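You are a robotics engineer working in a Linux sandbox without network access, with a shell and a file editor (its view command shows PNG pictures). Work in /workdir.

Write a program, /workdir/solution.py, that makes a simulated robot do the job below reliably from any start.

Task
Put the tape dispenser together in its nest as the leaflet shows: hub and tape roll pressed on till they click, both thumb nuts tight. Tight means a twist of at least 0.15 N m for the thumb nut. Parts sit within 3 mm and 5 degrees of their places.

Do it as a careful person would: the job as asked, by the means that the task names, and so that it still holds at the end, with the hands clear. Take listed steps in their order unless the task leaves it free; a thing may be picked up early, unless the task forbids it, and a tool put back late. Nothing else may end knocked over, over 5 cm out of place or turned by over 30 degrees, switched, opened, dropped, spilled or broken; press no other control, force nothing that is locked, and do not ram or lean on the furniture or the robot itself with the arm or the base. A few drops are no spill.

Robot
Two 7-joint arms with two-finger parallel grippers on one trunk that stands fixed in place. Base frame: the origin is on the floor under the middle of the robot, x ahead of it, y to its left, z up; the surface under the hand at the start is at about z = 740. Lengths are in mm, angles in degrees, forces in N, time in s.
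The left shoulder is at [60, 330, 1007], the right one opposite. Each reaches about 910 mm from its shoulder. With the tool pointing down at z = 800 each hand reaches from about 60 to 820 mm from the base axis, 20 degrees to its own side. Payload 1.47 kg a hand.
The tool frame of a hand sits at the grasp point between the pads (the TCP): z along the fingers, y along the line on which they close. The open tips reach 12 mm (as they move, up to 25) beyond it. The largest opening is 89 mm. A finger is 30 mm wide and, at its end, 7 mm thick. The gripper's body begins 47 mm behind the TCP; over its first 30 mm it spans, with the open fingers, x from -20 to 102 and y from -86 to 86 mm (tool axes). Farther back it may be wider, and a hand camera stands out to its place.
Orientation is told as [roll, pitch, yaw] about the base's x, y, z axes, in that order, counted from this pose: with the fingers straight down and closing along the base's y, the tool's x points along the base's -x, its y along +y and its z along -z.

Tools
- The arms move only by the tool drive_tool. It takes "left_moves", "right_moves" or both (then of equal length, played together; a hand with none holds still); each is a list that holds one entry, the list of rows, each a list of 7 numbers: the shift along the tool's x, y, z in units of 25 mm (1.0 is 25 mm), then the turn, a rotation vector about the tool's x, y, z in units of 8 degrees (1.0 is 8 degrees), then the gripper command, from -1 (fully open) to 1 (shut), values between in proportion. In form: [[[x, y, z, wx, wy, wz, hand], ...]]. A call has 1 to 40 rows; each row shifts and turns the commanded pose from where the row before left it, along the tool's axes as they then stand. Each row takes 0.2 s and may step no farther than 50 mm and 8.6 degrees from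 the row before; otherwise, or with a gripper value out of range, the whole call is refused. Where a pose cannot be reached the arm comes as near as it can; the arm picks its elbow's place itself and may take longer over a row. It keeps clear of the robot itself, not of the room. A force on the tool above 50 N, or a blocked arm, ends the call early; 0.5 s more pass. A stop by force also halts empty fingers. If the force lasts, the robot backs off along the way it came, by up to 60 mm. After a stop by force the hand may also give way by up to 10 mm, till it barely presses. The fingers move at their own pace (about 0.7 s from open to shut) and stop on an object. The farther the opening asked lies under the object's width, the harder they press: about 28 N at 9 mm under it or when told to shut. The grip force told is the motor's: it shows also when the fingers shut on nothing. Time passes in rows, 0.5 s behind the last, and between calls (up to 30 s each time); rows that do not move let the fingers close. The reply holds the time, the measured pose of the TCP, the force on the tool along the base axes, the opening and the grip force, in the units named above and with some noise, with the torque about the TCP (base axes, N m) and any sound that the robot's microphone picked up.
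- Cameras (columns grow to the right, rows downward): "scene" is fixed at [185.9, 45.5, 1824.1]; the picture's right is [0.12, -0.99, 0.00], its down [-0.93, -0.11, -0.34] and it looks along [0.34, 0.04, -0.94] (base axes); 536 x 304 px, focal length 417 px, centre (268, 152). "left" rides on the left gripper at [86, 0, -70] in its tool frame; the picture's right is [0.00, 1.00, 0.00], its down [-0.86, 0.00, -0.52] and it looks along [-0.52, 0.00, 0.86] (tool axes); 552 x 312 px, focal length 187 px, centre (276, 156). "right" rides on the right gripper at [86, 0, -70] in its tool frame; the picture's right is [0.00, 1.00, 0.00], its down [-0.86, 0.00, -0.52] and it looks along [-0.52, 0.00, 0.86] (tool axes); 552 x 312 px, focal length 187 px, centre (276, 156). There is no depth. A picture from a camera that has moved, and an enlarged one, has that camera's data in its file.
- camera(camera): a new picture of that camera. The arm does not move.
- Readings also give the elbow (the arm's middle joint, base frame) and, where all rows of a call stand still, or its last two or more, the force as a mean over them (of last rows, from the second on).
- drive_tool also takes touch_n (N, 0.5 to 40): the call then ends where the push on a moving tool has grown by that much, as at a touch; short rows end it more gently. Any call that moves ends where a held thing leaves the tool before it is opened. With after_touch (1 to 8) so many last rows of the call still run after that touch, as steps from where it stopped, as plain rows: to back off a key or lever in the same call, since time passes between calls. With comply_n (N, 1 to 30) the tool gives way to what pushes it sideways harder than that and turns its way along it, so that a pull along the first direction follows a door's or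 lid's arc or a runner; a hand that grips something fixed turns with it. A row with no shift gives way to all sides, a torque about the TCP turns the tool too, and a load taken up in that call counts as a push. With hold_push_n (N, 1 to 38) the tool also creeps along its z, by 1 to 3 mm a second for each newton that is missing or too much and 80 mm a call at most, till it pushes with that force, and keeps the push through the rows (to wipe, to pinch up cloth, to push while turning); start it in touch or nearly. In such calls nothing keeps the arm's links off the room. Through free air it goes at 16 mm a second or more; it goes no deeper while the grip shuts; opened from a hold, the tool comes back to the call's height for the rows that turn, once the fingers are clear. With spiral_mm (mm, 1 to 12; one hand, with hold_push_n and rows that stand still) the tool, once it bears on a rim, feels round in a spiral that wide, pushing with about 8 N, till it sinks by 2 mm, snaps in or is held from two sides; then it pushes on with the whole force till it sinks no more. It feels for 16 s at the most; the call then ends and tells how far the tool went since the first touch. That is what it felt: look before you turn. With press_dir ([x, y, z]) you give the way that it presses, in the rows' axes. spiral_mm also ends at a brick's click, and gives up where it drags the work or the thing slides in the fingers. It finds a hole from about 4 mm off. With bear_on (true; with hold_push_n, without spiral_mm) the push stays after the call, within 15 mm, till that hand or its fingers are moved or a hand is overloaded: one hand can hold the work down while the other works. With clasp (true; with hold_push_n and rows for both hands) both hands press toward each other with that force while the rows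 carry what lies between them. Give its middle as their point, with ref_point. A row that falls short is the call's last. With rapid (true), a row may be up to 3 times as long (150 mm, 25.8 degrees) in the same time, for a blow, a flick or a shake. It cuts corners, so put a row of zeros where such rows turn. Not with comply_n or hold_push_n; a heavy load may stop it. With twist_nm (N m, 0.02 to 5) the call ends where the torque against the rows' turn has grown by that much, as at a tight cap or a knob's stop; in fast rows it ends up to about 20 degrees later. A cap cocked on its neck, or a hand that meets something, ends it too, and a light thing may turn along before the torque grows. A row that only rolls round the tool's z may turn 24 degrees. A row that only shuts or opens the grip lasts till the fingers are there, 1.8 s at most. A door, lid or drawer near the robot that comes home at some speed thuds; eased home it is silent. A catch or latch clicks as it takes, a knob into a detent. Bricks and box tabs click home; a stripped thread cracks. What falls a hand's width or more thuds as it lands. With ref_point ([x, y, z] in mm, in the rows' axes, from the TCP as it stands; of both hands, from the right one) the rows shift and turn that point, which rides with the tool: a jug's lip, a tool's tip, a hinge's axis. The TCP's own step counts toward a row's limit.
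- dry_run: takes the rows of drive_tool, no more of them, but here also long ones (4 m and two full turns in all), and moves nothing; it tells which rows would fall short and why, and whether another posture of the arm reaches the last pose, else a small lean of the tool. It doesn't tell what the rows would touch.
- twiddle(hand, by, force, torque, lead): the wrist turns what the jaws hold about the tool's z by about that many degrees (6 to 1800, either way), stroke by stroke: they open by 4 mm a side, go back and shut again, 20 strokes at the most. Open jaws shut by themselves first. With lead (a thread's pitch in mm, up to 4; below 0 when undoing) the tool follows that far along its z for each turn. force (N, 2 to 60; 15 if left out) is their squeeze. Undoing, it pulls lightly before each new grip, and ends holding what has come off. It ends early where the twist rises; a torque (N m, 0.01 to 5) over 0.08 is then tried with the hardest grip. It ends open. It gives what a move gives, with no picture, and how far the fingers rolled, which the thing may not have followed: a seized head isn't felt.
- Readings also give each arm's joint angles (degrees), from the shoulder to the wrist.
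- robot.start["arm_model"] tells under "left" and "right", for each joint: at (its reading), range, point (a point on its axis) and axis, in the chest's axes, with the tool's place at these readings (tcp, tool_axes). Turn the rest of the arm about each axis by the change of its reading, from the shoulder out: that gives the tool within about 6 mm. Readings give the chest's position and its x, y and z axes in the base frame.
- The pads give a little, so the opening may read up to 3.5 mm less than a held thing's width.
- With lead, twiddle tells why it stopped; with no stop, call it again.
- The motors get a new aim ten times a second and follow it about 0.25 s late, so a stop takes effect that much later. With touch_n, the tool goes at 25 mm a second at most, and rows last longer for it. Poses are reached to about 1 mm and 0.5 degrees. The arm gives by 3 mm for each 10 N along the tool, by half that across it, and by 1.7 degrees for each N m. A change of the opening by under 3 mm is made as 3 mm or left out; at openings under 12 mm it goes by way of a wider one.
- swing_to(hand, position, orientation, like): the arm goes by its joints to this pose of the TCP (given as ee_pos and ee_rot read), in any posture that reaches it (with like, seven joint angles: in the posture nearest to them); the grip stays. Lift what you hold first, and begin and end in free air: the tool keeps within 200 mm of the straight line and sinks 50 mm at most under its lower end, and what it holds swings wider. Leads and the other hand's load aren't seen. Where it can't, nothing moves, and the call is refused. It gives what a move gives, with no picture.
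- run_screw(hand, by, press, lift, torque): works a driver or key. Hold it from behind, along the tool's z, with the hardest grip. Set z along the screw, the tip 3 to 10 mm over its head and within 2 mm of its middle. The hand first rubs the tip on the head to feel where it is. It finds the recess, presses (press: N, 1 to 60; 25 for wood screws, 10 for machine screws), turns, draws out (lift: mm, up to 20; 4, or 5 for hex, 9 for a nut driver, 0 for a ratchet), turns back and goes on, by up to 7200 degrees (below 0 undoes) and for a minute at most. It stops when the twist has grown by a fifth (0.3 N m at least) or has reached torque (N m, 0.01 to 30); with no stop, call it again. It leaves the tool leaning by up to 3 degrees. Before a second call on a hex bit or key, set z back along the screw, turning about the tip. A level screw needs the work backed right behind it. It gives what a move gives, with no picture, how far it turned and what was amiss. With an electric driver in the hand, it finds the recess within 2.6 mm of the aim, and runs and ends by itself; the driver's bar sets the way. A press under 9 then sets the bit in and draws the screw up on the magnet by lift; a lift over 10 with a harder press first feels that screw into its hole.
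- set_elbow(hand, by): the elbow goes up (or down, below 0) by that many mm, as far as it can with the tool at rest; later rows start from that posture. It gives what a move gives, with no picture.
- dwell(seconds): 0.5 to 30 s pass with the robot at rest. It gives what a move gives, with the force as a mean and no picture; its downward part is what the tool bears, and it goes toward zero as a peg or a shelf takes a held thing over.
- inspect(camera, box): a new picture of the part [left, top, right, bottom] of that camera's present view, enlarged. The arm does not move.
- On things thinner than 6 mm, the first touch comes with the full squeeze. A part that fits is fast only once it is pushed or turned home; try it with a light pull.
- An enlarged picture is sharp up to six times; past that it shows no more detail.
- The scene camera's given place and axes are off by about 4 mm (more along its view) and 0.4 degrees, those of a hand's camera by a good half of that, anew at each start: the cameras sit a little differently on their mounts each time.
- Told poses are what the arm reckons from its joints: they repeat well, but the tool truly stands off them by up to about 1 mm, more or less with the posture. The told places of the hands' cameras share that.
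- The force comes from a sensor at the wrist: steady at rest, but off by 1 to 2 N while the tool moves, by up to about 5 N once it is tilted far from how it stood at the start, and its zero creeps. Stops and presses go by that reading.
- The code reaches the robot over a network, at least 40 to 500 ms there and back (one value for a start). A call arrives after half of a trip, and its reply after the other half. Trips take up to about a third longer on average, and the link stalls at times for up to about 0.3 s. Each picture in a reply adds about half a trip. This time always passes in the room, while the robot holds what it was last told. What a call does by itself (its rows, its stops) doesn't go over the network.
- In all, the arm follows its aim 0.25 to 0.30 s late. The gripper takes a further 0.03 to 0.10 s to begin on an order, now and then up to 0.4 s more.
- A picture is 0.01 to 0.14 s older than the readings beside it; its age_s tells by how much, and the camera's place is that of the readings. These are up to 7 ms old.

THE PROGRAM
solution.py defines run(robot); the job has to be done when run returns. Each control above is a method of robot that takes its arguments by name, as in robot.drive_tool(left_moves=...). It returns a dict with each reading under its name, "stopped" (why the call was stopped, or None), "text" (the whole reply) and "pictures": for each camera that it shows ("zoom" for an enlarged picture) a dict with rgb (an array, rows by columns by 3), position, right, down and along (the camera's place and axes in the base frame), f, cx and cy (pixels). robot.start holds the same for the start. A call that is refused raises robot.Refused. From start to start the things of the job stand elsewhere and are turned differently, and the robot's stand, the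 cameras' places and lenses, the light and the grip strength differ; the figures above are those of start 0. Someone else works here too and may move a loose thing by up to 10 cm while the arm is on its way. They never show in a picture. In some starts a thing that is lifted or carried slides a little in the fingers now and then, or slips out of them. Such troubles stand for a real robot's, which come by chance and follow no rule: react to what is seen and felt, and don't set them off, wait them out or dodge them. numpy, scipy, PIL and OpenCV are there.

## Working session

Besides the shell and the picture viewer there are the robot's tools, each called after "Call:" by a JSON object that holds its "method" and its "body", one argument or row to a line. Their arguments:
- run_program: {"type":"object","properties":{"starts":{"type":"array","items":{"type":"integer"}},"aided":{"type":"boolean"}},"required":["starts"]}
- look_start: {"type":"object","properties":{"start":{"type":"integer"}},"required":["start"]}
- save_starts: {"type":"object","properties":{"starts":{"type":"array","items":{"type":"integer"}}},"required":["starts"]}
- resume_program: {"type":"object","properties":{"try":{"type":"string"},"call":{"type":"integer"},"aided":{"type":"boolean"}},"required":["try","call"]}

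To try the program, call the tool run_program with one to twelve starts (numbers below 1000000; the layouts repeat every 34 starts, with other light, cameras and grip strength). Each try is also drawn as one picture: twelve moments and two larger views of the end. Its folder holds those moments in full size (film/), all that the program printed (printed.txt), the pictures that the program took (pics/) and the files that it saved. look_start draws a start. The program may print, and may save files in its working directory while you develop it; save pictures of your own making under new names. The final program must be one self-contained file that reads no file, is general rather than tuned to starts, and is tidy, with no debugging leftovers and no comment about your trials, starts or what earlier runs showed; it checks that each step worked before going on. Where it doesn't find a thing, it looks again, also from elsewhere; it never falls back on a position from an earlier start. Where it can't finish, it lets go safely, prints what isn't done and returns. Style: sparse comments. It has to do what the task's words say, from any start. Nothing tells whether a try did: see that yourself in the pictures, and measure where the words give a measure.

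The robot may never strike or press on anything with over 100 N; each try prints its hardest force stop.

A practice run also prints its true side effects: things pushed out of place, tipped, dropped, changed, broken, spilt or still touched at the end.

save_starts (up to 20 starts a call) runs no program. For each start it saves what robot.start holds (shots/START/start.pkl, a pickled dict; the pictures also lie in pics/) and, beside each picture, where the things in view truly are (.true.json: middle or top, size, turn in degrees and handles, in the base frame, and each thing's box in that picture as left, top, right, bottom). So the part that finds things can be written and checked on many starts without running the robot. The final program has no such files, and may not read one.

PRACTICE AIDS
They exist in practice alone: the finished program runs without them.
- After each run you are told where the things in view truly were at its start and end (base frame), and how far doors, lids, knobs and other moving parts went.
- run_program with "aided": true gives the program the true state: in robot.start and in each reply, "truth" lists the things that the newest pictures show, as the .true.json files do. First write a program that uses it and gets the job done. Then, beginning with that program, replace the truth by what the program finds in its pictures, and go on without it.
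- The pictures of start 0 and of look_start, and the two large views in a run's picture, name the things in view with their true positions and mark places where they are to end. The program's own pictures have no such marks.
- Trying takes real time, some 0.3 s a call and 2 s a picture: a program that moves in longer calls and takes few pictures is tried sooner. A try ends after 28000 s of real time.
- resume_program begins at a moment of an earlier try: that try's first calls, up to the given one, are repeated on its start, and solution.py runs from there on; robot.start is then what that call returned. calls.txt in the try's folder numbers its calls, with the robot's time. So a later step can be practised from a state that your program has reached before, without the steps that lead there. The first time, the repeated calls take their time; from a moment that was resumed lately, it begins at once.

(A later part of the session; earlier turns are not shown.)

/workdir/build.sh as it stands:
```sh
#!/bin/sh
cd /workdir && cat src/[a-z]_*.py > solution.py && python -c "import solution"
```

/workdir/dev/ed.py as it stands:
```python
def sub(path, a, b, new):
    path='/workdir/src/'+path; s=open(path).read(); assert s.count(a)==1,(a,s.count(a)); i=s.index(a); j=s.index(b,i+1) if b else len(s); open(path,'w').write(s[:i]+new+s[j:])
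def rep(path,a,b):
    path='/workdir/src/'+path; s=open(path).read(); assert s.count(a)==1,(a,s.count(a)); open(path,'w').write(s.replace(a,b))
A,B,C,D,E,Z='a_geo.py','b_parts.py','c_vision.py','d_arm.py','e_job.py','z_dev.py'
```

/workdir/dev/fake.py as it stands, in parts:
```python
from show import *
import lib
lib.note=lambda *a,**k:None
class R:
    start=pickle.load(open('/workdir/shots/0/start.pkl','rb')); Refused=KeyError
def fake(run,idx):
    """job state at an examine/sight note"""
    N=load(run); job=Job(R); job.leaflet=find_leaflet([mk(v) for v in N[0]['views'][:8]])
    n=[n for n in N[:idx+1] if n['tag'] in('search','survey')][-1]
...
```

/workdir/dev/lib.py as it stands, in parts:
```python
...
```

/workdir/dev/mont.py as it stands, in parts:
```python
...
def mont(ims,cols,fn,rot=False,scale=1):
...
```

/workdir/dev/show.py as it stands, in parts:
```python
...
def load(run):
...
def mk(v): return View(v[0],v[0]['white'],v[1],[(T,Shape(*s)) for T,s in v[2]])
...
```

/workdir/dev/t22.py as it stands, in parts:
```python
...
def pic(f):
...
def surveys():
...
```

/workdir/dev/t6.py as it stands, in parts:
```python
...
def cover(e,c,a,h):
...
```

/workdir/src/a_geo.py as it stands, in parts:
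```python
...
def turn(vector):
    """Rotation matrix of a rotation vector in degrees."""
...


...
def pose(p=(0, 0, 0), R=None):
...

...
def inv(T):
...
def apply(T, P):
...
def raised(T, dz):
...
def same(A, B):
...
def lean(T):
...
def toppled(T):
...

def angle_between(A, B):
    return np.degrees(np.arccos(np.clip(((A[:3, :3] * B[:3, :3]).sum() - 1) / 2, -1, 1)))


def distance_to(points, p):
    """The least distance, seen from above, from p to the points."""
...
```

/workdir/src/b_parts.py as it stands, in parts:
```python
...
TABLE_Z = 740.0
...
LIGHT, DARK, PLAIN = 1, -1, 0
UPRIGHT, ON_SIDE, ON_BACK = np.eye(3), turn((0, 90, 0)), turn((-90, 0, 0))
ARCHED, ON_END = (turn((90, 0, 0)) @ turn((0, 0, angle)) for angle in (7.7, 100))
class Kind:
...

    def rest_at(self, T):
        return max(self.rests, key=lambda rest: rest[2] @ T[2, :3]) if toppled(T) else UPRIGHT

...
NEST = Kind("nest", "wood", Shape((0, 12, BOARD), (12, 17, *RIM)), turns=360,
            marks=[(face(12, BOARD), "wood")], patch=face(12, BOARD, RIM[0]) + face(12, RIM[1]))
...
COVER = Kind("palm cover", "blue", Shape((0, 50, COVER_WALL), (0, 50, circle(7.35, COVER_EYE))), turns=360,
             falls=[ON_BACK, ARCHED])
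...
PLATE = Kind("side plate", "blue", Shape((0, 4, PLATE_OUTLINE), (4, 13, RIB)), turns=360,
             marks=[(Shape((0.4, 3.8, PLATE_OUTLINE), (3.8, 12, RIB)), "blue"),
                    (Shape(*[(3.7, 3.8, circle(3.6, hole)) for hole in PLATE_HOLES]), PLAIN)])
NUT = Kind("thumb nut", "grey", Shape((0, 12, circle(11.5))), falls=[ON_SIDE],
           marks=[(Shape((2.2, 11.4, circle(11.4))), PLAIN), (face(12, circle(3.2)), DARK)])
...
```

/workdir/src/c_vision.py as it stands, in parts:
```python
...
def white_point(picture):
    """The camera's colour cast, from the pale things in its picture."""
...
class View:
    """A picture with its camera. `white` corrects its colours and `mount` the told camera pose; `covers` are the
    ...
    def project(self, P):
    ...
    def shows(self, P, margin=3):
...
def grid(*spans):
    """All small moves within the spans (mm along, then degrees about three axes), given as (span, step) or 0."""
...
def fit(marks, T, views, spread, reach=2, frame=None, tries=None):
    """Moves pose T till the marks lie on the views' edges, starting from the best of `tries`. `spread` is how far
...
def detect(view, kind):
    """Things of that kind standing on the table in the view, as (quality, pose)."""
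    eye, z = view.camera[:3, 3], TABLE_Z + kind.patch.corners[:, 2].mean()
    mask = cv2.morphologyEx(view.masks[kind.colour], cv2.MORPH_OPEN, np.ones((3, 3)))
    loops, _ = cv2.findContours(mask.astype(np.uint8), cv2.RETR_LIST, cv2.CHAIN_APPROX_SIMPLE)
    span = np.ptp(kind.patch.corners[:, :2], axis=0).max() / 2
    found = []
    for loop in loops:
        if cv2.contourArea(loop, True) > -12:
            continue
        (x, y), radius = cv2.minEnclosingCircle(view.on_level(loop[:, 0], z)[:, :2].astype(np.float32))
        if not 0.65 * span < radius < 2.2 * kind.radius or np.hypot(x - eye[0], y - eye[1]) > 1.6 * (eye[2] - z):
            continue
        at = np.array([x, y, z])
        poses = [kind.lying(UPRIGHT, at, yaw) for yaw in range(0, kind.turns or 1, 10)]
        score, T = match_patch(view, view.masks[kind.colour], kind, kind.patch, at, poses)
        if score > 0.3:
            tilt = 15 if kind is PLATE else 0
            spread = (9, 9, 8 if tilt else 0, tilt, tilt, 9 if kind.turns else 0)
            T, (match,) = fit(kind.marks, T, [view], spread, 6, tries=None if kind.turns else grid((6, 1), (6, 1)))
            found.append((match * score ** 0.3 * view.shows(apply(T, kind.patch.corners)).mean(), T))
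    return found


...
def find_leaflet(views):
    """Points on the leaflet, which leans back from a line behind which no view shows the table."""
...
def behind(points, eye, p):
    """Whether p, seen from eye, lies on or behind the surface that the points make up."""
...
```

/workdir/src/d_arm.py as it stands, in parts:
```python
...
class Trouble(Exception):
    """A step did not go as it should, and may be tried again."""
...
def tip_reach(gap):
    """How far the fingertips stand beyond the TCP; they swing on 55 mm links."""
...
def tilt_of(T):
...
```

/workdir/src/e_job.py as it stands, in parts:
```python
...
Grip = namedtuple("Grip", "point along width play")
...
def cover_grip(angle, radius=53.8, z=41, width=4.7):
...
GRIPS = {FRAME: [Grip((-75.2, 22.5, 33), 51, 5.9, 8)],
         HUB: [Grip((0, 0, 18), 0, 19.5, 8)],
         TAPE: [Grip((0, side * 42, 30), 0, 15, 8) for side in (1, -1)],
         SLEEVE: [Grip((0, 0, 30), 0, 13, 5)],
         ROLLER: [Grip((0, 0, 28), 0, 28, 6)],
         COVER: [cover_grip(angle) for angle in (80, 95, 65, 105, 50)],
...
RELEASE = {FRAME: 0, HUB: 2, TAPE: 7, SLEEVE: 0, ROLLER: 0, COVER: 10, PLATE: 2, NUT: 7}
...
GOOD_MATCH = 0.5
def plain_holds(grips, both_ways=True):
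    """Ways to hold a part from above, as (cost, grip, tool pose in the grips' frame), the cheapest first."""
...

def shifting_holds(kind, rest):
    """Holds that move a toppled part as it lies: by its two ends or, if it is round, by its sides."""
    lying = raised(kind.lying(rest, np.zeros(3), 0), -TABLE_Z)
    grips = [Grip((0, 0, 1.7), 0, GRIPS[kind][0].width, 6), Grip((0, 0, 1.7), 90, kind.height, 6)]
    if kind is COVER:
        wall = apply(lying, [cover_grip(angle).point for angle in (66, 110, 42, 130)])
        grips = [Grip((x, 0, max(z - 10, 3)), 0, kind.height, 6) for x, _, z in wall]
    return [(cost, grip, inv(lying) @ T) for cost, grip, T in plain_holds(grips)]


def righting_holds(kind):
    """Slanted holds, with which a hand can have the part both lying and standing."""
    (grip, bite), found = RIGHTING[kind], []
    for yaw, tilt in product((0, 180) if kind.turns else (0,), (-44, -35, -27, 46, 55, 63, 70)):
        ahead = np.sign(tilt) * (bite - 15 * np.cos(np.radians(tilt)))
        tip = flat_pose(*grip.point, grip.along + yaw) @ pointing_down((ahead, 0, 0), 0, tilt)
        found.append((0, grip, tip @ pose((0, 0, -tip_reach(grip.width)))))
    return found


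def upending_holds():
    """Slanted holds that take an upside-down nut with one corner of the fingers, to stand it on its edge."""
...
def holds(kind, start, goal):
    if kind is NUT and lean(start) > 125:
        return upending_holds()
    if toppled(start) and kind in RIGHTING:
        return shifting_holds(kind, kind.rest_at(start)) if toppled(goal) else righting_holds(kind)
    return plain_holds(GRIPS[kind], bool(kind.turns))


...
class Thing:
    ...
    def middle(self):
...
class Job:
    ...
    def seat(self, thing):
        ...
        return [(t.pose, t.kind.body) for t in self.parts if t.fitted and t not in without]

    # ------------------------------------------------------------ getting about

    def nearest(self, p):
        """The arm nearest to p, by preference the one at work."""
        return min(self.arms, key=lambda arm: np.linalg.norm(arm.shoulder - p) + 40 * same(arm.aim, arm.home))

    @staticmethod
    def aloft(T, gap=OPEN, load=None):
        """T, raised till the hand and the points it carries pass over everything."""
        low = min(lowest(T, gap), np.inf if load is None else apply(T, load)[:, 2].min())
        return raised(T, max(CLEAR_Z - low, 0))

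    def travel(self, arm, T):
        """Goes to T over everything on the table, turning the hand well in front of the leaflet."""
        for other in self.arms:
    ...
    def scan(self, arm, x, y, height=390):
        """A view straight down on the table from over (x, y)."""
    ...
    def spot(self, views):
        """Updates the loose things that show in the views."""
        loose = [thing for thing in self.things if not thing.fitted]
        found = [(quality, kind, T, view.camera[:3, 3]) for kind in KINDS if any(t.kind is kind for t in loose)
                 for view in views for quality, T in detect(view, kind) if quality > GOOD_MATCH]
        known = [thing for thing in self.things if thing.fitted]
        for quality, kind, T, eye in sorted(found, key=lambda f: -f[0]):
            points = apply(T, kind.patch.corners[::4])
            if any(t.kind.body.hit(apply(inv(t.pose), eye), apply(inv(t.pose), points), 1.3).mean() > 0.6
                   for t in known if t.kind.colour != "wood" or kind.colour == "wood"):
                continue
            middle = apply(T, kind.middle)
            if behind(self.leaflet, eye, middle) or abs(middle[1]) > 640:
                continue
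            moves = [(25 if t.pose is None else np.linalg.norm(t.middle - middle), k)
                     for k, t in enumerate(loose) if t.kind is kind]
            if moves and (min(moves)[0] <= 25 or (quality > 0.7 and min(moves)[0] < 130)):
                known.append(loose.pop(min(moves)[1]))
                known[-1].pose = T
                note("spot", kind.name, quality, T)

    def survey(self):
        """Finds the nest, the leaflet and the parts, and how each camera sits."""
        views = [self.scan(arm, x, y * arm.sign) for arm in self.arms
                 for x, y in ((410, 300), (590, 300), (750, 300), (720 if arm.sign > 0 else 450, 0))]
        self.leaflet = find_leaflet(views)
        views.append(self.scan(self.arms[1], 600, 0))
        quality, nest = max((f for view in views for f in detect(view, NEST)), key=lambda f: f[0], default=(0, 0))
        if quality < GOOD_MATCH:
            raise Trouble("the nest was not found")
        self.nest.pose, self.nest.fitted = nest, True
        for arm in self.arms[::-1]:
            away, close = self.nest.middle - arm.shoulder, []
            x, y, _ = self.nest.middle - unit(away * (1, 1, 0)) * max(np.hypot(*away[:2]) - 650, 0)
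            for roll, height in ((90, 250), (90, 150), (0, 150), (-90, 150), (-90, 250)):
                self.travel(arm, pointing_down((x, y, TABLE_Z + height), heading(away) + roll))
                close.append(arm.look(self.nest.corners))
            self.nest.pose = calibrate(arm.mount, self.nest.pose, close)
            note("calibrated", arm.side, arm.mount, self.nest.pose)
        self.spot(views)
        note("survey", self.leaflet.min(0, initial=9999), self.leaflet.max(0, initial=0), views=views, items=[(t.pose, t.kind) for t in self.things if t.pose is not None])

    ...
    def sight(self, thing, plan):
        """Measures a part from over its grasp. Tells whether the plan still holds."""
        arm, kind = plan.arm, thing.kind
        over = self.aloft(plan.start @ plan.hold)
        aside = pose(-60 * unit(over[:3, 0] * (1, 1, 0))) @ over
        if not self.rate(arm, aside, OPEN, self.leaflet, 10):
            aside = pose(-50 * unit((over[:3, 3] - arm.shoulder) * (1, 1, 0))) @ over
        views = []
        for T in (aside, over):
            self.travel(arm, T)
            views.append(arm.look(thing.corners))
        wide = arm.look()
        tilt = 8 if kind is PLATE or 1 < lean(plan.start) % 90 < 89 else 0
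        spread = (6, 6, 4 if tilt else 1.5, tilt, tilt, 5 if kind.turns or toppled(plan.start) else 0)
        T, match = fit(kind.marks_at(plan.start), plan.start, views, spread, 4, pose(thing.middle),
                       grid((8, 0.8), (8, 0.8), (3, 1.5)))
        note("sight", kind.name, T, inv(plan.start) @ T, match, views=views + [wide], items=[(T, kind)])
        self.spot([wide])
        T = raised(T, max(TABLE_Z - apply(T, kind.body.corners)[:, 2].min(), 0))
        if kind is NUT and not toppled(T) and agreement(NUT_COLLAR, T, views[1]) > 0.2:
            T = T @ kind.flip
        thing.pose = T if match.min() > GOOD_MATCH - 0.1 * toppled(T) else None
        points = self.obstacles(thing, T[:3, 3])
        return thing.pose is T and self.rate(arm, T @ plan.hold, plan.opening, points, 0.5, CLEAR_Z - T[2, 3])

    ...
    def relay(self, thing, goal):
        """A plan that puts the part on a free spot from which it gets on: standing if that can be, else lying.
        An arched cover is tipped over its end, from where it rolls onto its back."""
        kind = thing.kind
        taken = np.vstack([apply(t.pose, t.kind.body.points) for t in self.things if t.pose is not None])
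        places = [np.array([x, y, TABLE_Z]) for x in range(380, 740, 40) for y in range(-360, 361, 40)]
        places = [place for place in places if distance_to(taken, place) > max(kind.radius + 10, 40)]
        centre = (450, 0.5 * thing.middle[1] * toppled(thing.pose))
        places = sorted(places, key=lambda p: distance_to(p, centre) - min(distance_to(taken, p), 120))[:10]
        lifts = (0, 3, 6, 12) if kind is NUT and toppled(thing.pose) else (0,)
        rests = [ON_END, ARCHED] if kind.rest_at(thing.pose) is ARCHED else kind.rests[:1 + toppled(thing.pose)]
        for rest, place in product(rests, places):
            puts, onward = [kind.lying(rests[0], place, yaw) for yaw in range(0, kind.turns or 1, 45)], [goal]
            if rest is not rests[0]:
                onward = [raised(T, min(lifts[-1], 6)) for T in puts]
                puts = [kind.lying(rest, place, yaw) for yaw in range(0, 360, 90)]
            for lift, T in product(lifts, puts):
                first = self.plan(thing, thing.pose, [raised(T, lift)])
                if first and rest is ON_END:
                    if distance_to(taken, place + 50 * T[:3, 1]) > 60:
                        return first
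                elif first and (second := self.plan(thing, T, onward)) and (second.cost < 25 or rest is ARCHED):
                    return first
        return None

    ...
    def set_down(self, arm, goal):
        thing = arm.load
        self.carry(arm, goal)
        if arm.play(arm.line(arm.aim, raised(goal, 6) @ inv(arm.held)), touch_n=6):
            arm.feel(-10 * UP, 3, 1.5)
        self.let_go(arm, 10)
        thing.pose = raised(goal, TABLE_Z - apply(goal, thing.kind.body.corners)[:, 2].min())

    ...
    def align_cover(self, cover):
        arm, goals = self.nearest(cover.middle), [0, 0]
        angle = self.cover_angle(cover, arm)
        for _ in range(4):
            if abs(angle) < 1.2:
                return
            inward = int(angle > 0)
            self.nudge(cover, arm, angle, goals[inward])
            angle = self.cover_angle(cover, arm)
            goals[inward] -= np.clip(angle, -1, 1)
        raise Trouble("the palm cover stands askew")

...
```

```bash
cd /workdir/dev && cat > /tmp/e.py <<'EOF'
from ed import *
sub(E,'def shifting_holds','def righting_holds','''def shifting_holds(kind, rest):
    """Holds that move a toppled part as it lies: by its two ends or, if it is round, by its sides."""
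    lying = raised(kind.lying(rest, np.zeros(3), 0), -TABLE_Z)
    found = plain_holds([Grip((0, 0, 1.7), 0, GRIPS[kind][0].width, 6), Grip((0, 0, 1.7), 90, kind.height, 6)])
    if kind is COVER:
        wall, found = apply(lying, [cover_grip(angle).point for angle in (66, 110, 42, 130)]), []
        for slant in (0, 10, -10, 16, -16):  # a hand that leans sideways reaches farther, but one finger bites less
            finger = pose((0, np.sign(slant) * kind.height / 2, tip_reach(kind.height)))
            grips = [Grip((x, 0, 3 + abs(slant) / 5 if slant else max(z - 10, 3)), 0, kind.height, 6)
                     for x, _, z in wall if z > 1.2 * abs(slant)]
            found += [(cost + 6 * abs(slant), grip, T @ finger @ pose(R=turn((slant, 0, 0))) @ inv(finger))
                      for cost, grip, T in plain_holds(grips)]
    return [(cost, grip, inv(lying) @ T) for cost, grip, T in sorted(found, key=lambda hold: hold[0])]


''')
rep(E,'''    if kind is NUT and lean(start) > 125:
        return upending_holds()
''','''    if upside_down(goal):
        return [(cost, grip, kind.flip @ T) for cost, grip, T in plain_holds(GRIPS[kind], False)]
    if kind is NUT and upside_down(start):
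        return upending_holds()
''')
rep(A,'''def angle_between''','''def upside_down(T):
    return lean(T) > 125


def angle_between''')
rep(B,'UPRIGHT, ON_SIDE, ON_BACK = np.eye(3), turn((0, 90, 0)), turn((-90, 0, 0))','UPRIGHT, ON_SIDE, ON_BACK, ON_HEAD = np.eye(3), turn((0, 90, 0)), turn((-90, 0, 0)), turn((0, 180, 0))')
sub(E,'        rests = [ON_END, ARCHED]','            for lift, T in product(lifts','''        rests = kind.rests[:1 + toppled(thing.pose)] + [ON_HEAD] * int(kind is NUT and upside_down(thing.pose))
        if kind.rest_at(thing.pose) is ARCHED:
            rests = [ON_END, ARCHED]
        for (k, rest), place in product(enumerate(rests), places):
            puts, onward = lays(k, place), [raised(T, min(lifts[-1], 6)) for T in lays(k - 1, place)] if k else [goal]
''')
rep(E,'''        for (k, rest), place in product(enumerate''','''
        def lays(k, place):
            yaws = range(0, 360, 90) if k else range(0, kind.turns or 1, 45)
            return [kind.lying(rests[k], place, yaw) for yaw in yaws]

        for (k, rest), place in product(enumerate''')
sub(E,'    def nearest(self, p):','    @staticmethod','''    def nearest(self, p, bias=40):
        """The arm nearest to p, with a bias for the one at work."""
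        return min(self.arms, key=lambda arm: np.linalg.norm(arm.shoulder - p) + bias * same(arm.aim, arm.home))

''')
rep(E,'arm, goals = self.nearest(cover.middle), [0, 0]','arm, goals = self.nearest(apply(cover.pose, cover_grip(45).point), 0), [0, 0]')
EOF
PYTHONPATH=. python /tmp/e.py && cat > t26.py <<'EOF'
from fake import *
R=[r for r in pickle.load(open('mc.pkl','rb')) if not r[2] and r[9]<100]
def go(job,t,tag):
    t0=time.time(); p=job.relay(t,raised(job.seat(t),RELEASE[t.kind]))
    print(tag,t.middle.round(),'%.0fs'%(time.time()-t0),p and (round(p.cost),p.arm.side,np.round(p.grip.point),round(tilt_of(p.start@p.hold)),round((p.start@p.hold)[2,1],2),p.opening,p.goal[:3,3].round(),p.goal[2,:3]),flush=True)
go(*fake('028_start98',32),'98')
for r in R:
    job,_=fake(r[3],0)
    for t in job.parts[:r[-2]]: t.pose=job.seat(t); t.fitted=True
    t=job.parts[r[-2]]; t.pose=r[-1]; go(job,t,r[:2])
EOF
python t26.py
```

```text
98 [793. 144. 757.] 1s (73, 'left', array([-35.,   0.,   5.]), 10, np.float64(-0.17), np.float64(57.0), array([460.,  55., 758.]), array([ 0., -1.,  0.]))
('palm cover', 1) [769. 157. 757.] 1s (63, 'left', array([39.,  0.,  5.]), 10, np.float64(0.17), np.float64(68.0), array([460.,  55., 758.]), array([ 0., -1.,  0.]))
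('thumb nut', 2) [872. -42. 746.] 14s None
('thumb nut', 2) [692. 113. 746.] 34s (5, 'left', array([0., 0., 2.]), 0, np.float64(-0.0), 41, array([420.,  40., 752.]), array([-0.,  0., -1.]))
('palm cover', 1) [787.  77. 757.] 1s (94, 'right', array([-35.,   0.,   5.]), 30, np.float64(0.15), np.float64(68.0), array([420.,  15., 758.]), array([ 0., -1.,  0.]))
('thumb nut', 2) [698. -34. 746.] 37s (3, 'right', array([0., 0., 2.]), 0, np.float64(-0.0), 41, array([420.,   0., 752.]), array([-0., -0., -1.]))
('thumb nut', 2) [756. -31. 746.] 18s (29, 'right', array([0., 0., 2.]), 20, np.float64(-0.0), 41, array([460.,   0., 752.]), array([-0., -0., -1.]))
('thumb nut', 2) [ 882. -103.  746.] 9s None
('thumb nut', 2) [756. -31. 746.] 22s (36, 'right', array([0., 0., 2.]), 28, np.float64(0.0), 30, array([460.,   0., 752.]), array([ 0., -0., -1.]))
('palm cover', 1) [785. 114. 757.] 1s (66, 'left', array([-35.,   0.,   5.]), 10, np.float64(0.17), np.float64(68.0), array([485.,  40., 758.]), array([ 0., -1.,  0.]))
('palm cover', 2) [796. 132. 751.] 1s (127, 'right', array([39.,  0.,  5.]), 53, np.float64(0.11), np.float64(57.0), array([435.,  81., 790.]), array([ 0.98, -0.17,  0.  ]))
('palm cover', 1) [770.  88. 757.] 1s (66, 'left', array([-35.,   0.,   5.]), 10, np.float64(0.17), np.float64(68.0), array([485.,  40., 758.]), array([ 0., -1.,  0.]))
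('palm cover', 1) [789.  86. 757.] 1s (81, 'left', array([39.,  0.,  5.]), 14, np.float64(0.17), np.float64(57.0), array([485.,  40., 758.]), array([ 0., -1.,  0.]))
('thumb nut', 2) [696. -36. 746.] 25s (3, 'right', array([0., 0., 2.]), 0, np.float64(0.0), 41, array([420.,   0., 752.]), array([-0., -0., -1.]))
('palm cover', 2) [793. 110. 751.] 1s (133, 'left', array([20.,  0.,  6.]), 32, np.float64(-0.24), np.float64(68.0), array([403.,  58., 790.]), array([ 0.98, -0.17,  0.  ]))
```

```bash
cd /workdir/dev && cat > t27.py <<'EOF'
from fake import *
from t22 import surveys,pic
from multiprocessing import Pool
def one(a):
    s,d=a
    W=[white_point(pic(f'{d}/pics/000_{c}.png')) for c in ('left','right')]
    V=[View(pic(f),W[i>3],np.zeros(6),()) for i,f in enumerate(sorted(glob.glob(d+'/pics/0??_zoom.png'))[:9])]
    Q=sorted([round(float(q),2) for v in V for q,T in detect(v,NEST)])[::-1][:2]
    if s in (107,112): return f'{s} nest {Q}'
    N=load(d.split('/')[-1]); V=[mk(v) for v in N[0]['views']]
    job=Job(R); job.leaflet=find_leaflet(V[:8]); job.nest.pose=N[0]['items'][0][0]; job.nest.fitted=True
    q=[]; lib.note=lambda *a,**k:q.append((round(float(a[2]),2),a[1]))
    job.spot(V); out=''
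    new=[(t.pose,t.kind.name) for t in job.things if t.pose is not None]
    for A,B,c in ((N[0]['items'],new,' lost '),(new,N[0]['items'],' new ')):
        for T,k in A:
            if not any(k==j and np.linalg.norm(T[:3,3]-P[:3,3])<3 for P,j in B): out+=c+k+str(T[:3,3].round())
    if out or Q[0]<.8 or min(q)[0]<.6: return f'{s} nest {Q} {min(q)} {out}'
if __name__=='__main__':
    with Pool(2) as p: print(*filter(None,p.map(one,sorted(surveys().items()))),sep='\n')
EOF
time OMP_NUM_THREADS=1 python t27.py
```

```text
34 nest [0.93, 0.93] (0.68, 'guide sleeve')  lost side plate[ 753. -231.  740.] new side plate[ 753. -230.  737.]
37 nest [0.93, 0.93] (0.56, 'plate rest')  lost side plate[ 583. -211.  753.] new side plate[ 581. -215.  745.]
39 nest [0.89, 0.89] (0.51, 'guide sleeve') 
41 nest [0.88, 0.88] (0.77, 'guide sleeve')  lost side plate[747.  11. 743.] new side plate[748.  10. 748.]
42 nest [0.83, 0.83] (0.71, 'thumb nut')  lost side plate[500. -67. 747.] new side plate[499. -69. 743.]
43 nest [0.93, 0.93] (0.72, 'thumb nut')  lost side plate[ 678. -185.  742.] new side plate[ 679. -182.  735.]
45 nest [0.93, 0.93] (0.71, 'thumb nut')  lost side plate[596. -81. 741.] new side plate[596. -83. 736.]
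46 nest [0.93, 0.93] (0.64, 'plate rest')  lost side plate[ 710. -283.  747.] new side plate[ 712. -283.  743.]
48 nest [0.93, 0.92] (0.68, 'guide sleeve')  lost side plate[ 738. -297.  741.]
49 nest [0.92, 0.92] (0.6, 'guide sleeve')  lost side plate[ 716. -386.  746.] new side plate[ 716. -388.  743.]
50 nest [0.93, 0.93] (0.73, 'palm cover')  lost side plate[ 623. -241.  751.] new side plate[ 623. -245.  746.]
51 nest [0.92, 0.92] (0.54, 'plate rest') 
52 nest [0.9, 0.9] (0.69, 'palm cover')  lost side plate[514. -18. 746.] new side plate[514. -19. 742.]
53 nest [0.93, 0.93] (0.65, 'guide sleeve')  lost side plate[ 831. -419.  746.] new side plate[ 833. -421.  740.]
54 nest [0.92, 0.92] (0.74, 'guide sleeve')  lost side plate[ 627. -341.  742.] new side plate[ 627. -342.  745.]
55 nest [0.93, 0.93] (0.72, 'guide sleeve')  lost side plate[ 711. -370.  742.] new side plate[ 711. -371.  738.]
56 nest [0.93, 0.93] (0.7, 'guide sleeve')  lost side plate[ 708. -319.  740.] new side plate[ 709. -318.  738.]
57 nest [0.89, 0.89] (0.68, 'thumb nut')  lost side plate[636. 115. 759.] new side plate[637. 111. 752.]
58 nest [0.91, 0.91] (0.63, 'guide sleeve')  lost side plate[626. -92. 743.] new side plate[627. -89. 738.]
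59 nest [0.93, 0.93] (0.51, 'plate rest')  lost side plate[ 673. -116.  751.] new plate rest[ 705. -108.  740.] new side plate[ 673. -114.  748.]
61 nest [0.87, 0.87] (0.67, 'guide sleeve')  lost side plate[590. -26. 752.] new side plate[587. -26. 744.]
62 nest [0.92, 0.92] (0.65, 'plate rest')  lost side plate[ 648. -189.  751.] new side plate[ 649. -189.  747.]
63 nest [0.89, 0.89] (0.72, 'thumb nut')  lost side plate[585.  62. 750.] new side plate[585.  59. 746.]
64 nest [0.92, 0.92] (0.72, 'thumb nut')  lost side plate[ 726. -297.  741.] new side plate[ 725. -296.  738.]
65 nest [0.94, 0.94] (0.64, 'guide sleeve')  new thumb nut[ 868. -117.  740.]
67 nest [0.93, 0.93] (0.69, 'palm cover')  lost side plate[ 364. -245.  742.] new side plate[ 362. -248.  736.]
68 nest [0.93, 0.93] (0.7, 'guide sleeve')  lost side plate[ 755. -232.  741.] new side plate[ 755. -232.  737.]
69 nest [0.9, 0.9] (0.71, 'thumb nut')  lost side plate[ 753. -403.  744.] new side plate[ 753. -404.  741.]
71 nest [0.91, 0.91] (0.57, 'plate rest') 
72 nest [0.93, 0.93] (0.7, 'thumb nut')  lost side plate[ 681. -419.  743.] new side plate[ 683. -421.  737.]
73 nest [0.93, 0.93] (0.7, 'plate rest')  lost side plate[ 718. -210.  752.] new side plate[ 718. -214.  746.]
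74 nest [0.92, 0.92] (0.67, 'thumb nut')  lost side plate[ 774. -255.  745.] new side plate[ 774. -254.  742.]
76 nest [0.86, 0.86] (0.74, 'thumb nut')  lost side plate[500. -66. 748.] new side plate[498. -68. 745.]
77 nest [0.93, 0.93] (0.55, 'guide sleeve')  lost side plate[ 677. -187.  745.] new side plate[ 679. -184.  737.]
81 nest [0.92, 0.92] (0.59, 'side plate') 
82 nest [0.93, 0.93] (0.59, 'guide sleeve') 
85 nest [0.93, 0.93] (0.56, 'plate rest') 
89 nest [0.92, 0.92] (0.58, 'guide sleeve') 
90 nest [0.93, 0.93] (0.64, 'guide sleeve')  lost side plate[ 708. -319.  744.] new side plate[ 708. -319.  741.]
93 nest [0.93, 0.92] (0.5, 'plate rest')  lost side plate[ 674. -113.  747.] new plate rest[ 706. -109.  740.] new side plate[ 674. -116.  748.]
99 nest [0.93, 0.93] (0.65, 'guide sleeve')  lost side plate[731. -42. 752.] new side plate[731. -42. 748.]
104 nest [0.94, 0.94] (0.73, 'guide sleeve')  lost side plate[439.  32. 739.] new side plate[439.  34. 736.]
105 nest [0.93, 0.93] (0.55, 'plate rest') 
107 nest [0.91, 0.91]
108 nest [0.93, 0.93] (0.63, 'guide sleeve')  lost side plate[ 775. -252.  739.] new side plate[ 774. -253.  743.]
112 nest [0.93, 0.92]
113 nest [0.93, 0.93] (0.72, 'palm cover')  lost side plate[595. -82. 738.] lost thumb nut[457.  21. 740.] new side plate[595. -79. 736.]
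real	3m58.399s
user	7m27.130s
sys	0m3.353s
```

```bash
cd /workdir/dev && cat > t28.py <<'EOF'
from fake import *
from t22 import surveys
S=surveys(); ims=[]
for s,k,p in ((48,PLATE,(738,-297,741)),(113,NUT,(457,21,746))):
    N=load(S[s].split('/')[-1]); V=[mk(v) for v in N[0]['views']]
    for v in V:
        if v.shows(np.array([p],float))[0]:
            u,w=v.project(np.array(p,float)).astype(int); print(s,u,w,[(round(q,2),T[:3,3].round()) for q,T in detect(v,k)])
            c=lambda a:cv2.resize(np.pad(np.uint8(np.clip(a,0,255)),((60,60),(60,60),(0,0)))[w:w+120,u:u+120],None,fx=2.5,fy=2.5)
            ims+=[c(v.rgb),c(255*np.dstack([v.masks[q] for q in ('grey','table','blue')]))]
mont(ims,4,'a.png')
EOF
python t28.py
```

```text
48 272 173 [(np.float64(0.44), array([ 734., -302.,  736.]))]
113 544 117 [(np.float64(0.43), array([390., 246., 740.])), (np.float64(0.41), array([457.,  20., 740.]))]
113 511 280 [(np.float64(0.7), array([457.,  21., 740.]))]
113 7 279 [(np.float64(0.46), array([456.,  20., 740.]))]
113 259 159 [(np.float64(0.63), array([457.,  20., 740.]))]
113 261 292 [(np.float64(0.71), array([457.,  20., 740.])), (np.float64(0.08), array([ 460., -136.,  740.])), (np.float64(0.78), array([730.,  -5., 740.]))]
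```

View /workdir/dev/a.png

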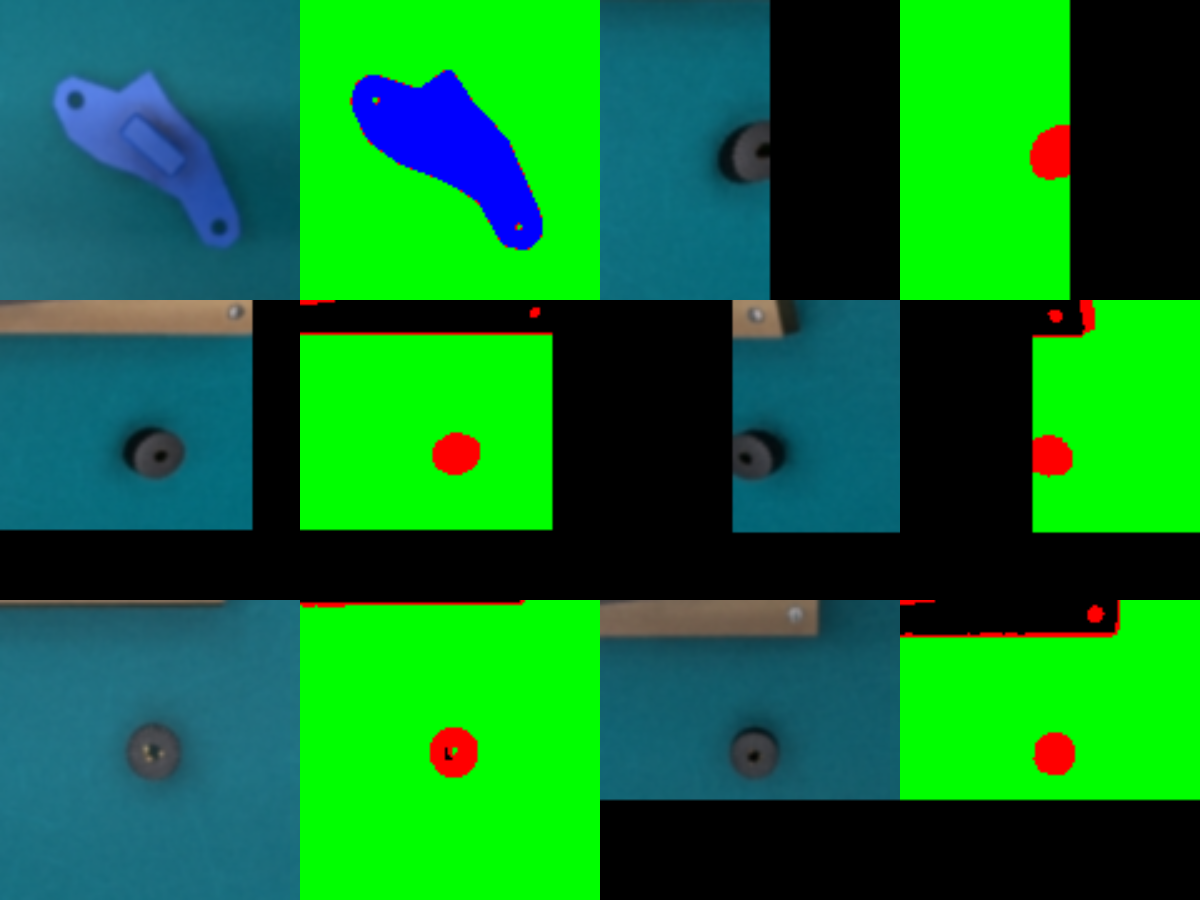

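```bash
cd /workdir/dev && cat > /tmp/e.py <<'EOF'
from ed import *
sub(C,'''        if score > 0.3:
''','    return found','''        if score < 0.3:
            continue
        for tilt in (0, 4, 15) if kind is PLATE else (0,):
            spread = (9, 9, 8 if tilt else 0, tilt, tilt, 9 if kind.turns else 0)
            F, (match,) = fit(kind.marks, T, [view], spread, 6, tries=None if kind.turns else grid((6, 1), (6, 1)))
            quality = match * score ** 0.3 * view.shows(apply(F, kind.patch.corners)).mean()
            found.append((quality - 0.02 * bool(tilt), raised(F, max(kind.sunk(F), 0))))
''')
rep(B,'''    def rest_at(self, T):''','''    def sunk(self, T):
        """How far it would reach below the table's top at pose T."""
        return TABLE_Z - apply(T, self.body.corners)[:, 2].min()

    def rest_at(self, T):''')
rep(E,'T = raised(T, max(TABLE_Z - apply(T, kind.body.corners)[:, 2].min(), 0))','T = raised(T, max(kind.sunk(T), 0))')
rep(E,'raised(goal, TABLE_Z - apply(goal, thing.kind.body.corners)[:, 2].min())','raised(goal, thing.kind.sunk(goal))')
rep(E,'''            if behind(self.leaflet, eye, middle) or abs(middle[1]) > 640:
''','''            twice = distance_to([t.middle for t in known if t.kind is kind], middle) < kind.radius
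            if twice or behind(self.leaflet, eye, middle) or abs(middle[1]) > 640:
''')
EOF
PYTHONPATH=. python /tmp/e.py && cat > t28.py <<'EOF'
from fake import *
from t22 import surveys
for s,d in sorted(surveys().items()):
    if s in (107,112): continue
    N=load(d.split('/')[-1]); V=[mk(v) for v in N[0]['views']]
    S=[n['items'][0][0] for n in N if n['tag']=='sight' and n['items'][0][1]=='side plate']
    if not S: continue
    F=[f for v in V if v.shows(S[0][None,:3,3])[0] for f in detect(v,PLATE)]
    q,T=max(F,key=lambda f:f[0],default=(0,np.eye(4))); e=T[:3,3]-S[0][:3,3]
    if q<.7 or np.abs(e).max()>4 or angle_between(T,S[0])>6: print(s,'%.2f'%q,e.round(),'%.0f %.0f %.0f'%(angle_between(T,S[0]),lean(S[0]),S[0][2,3]))
EOF
python t28.py
```

```text
37 0.84 [  1.   3. -11.] 13 13 751
39 0.83 [ 0. -0.  3.] 14 12 750
40 0.86 [ 0.  1. -6.] 20 20 746
41 0.88 [ 0.  1. -8.] 10 10 748
42 0.84 [-1. -1. -2.] 14 17 746
61 0.86 [ 0. -1. -9.] 10 10 749
63 0.84 [-1. -4. -6.] 3 2 753
65 0.84 [-1. -0. -4.] 18 19 753
66 0.82 [-2.  4. -5.] 7 12 749
74 0.83 [ 2.  0. -6.] 19 19 746
75 0.86 [ 1.  0. -8.] 10 10 748
76 0.85 [-0. -1.  5.] 29 16 747
86 0.83 [ 0. -2. -7.] 26 26 747
95 0.84 [-1. -1. -9.] 9 9 749
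97 0.84 [ 1. -6. -8.] 5 4 752
99 0.84 [ 0. -1. -7.] 5 18 754
100 0.83 [-2.  3. -9.] 13 13 749
105 0.85 [-11.   9.   4.] 14 5 745
108 0.85 [ 1.  1. -6.] 20 20 746
110 0.85 [ 1. -2.  3.] 11 18 746
111 0.91 [-0.  1. -1.] 7 7 741
133 0.85 [-0. -0. -6.] 5 19 754
```

```bash
cd /workdir/dev && cat > t28.py <<'EOF'
from fake import *
from t22 import surveys
A=[]
for s,d in sorted(surveys().items()):
    if s in (107,112,105): continue
    N=load(d.split('/')[-1]); V=[mk(v) for v in N[0]['views']]
    S=[n['items'][0][0] for n in N if n['tag']=='sight' and n['items'][0][1]=='side plate']
    if not S: continue
    F=[f for v in V if v.shows(S[0][None,:3,3])[0] for f in detect(v,PLATE)]
    row=[]
    for G in (F[0::3],F[1::3],F[2::3],F[1::3]+F[2::3],F,[(q-.06,T) for q,T in F[0::3]]+F[2::3]):
        q,T=max(G,key=lambda f:f[0]); e=T[:3,3]-S[0][:3,3]; row.append((-q,np.hypot(*e[:2]),abs(e[2]),angle_between(T,S[0])))
    A.append(row)
A=np.array(A); print(np.concatenate([np.percentile(A,p,axis=0) for p in (50,90,100)],1))
EOF
python t28.py
```

```text
[[-0.86  0.89  5.83  1.91 -0.8   4.   12.44 18.57 -0.75  8.47 14.38 25.91]
 [-0.86  1.    1.49  2.44 -0.82  2.4   4.56 17.01 -0.8   5.55  8.31 26.76]
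 [-0.85  1.36  1.75  2.88 -0.81  3.14  5.47  8.84 -0.42  6.38  8.39 28.97]
 [-0.86  0.96  1.48  2.45 -0.82  2.42  4.72  8.12 -0.81  5.6   8.39 28.97]
 [-0.87  0.88  0.82  1.91 -0.83  2.4   7.29 13.99 -0.82  5.6  11.32 28.97]
 [-0.85  1.05  1.47  2.58 -0.82  3.02  4.89  6.66 -0.78  5.6   8.39 28.97]]
```

```bash
cd /workdir/dev && cat > /tmp/e.py <<'EOF'
from ed import *
rep(C,'for tilt in (0, 4, 15) if','for tilt in (4, 15) if')
rep(C,'quality - 0.02 * bool(tilt), raised','quality, raised')
sub(E,'        views.append(self.scan(self.arms[1], 600, 0))','        self.nest.pose, self.nest.fitted','''        for x, y in ((600, 0), (530, -100), (670, -100), (670, 120), (530, 120)):
            views.append(self.scan(self.arms[y <= 0], x, y))
            quality, nest = max((f for view in views for f in detect(view, NEST)), key=lambda f: f[0], default=(0, 0))
            if quality > GOOD_MATCH:
                break
        else:
            raise Trouble("the nest was not found")
''')
EOF
PYTHONPATH=. python /tmp/e.py && ../build.sh
```

```text
(no output)
```

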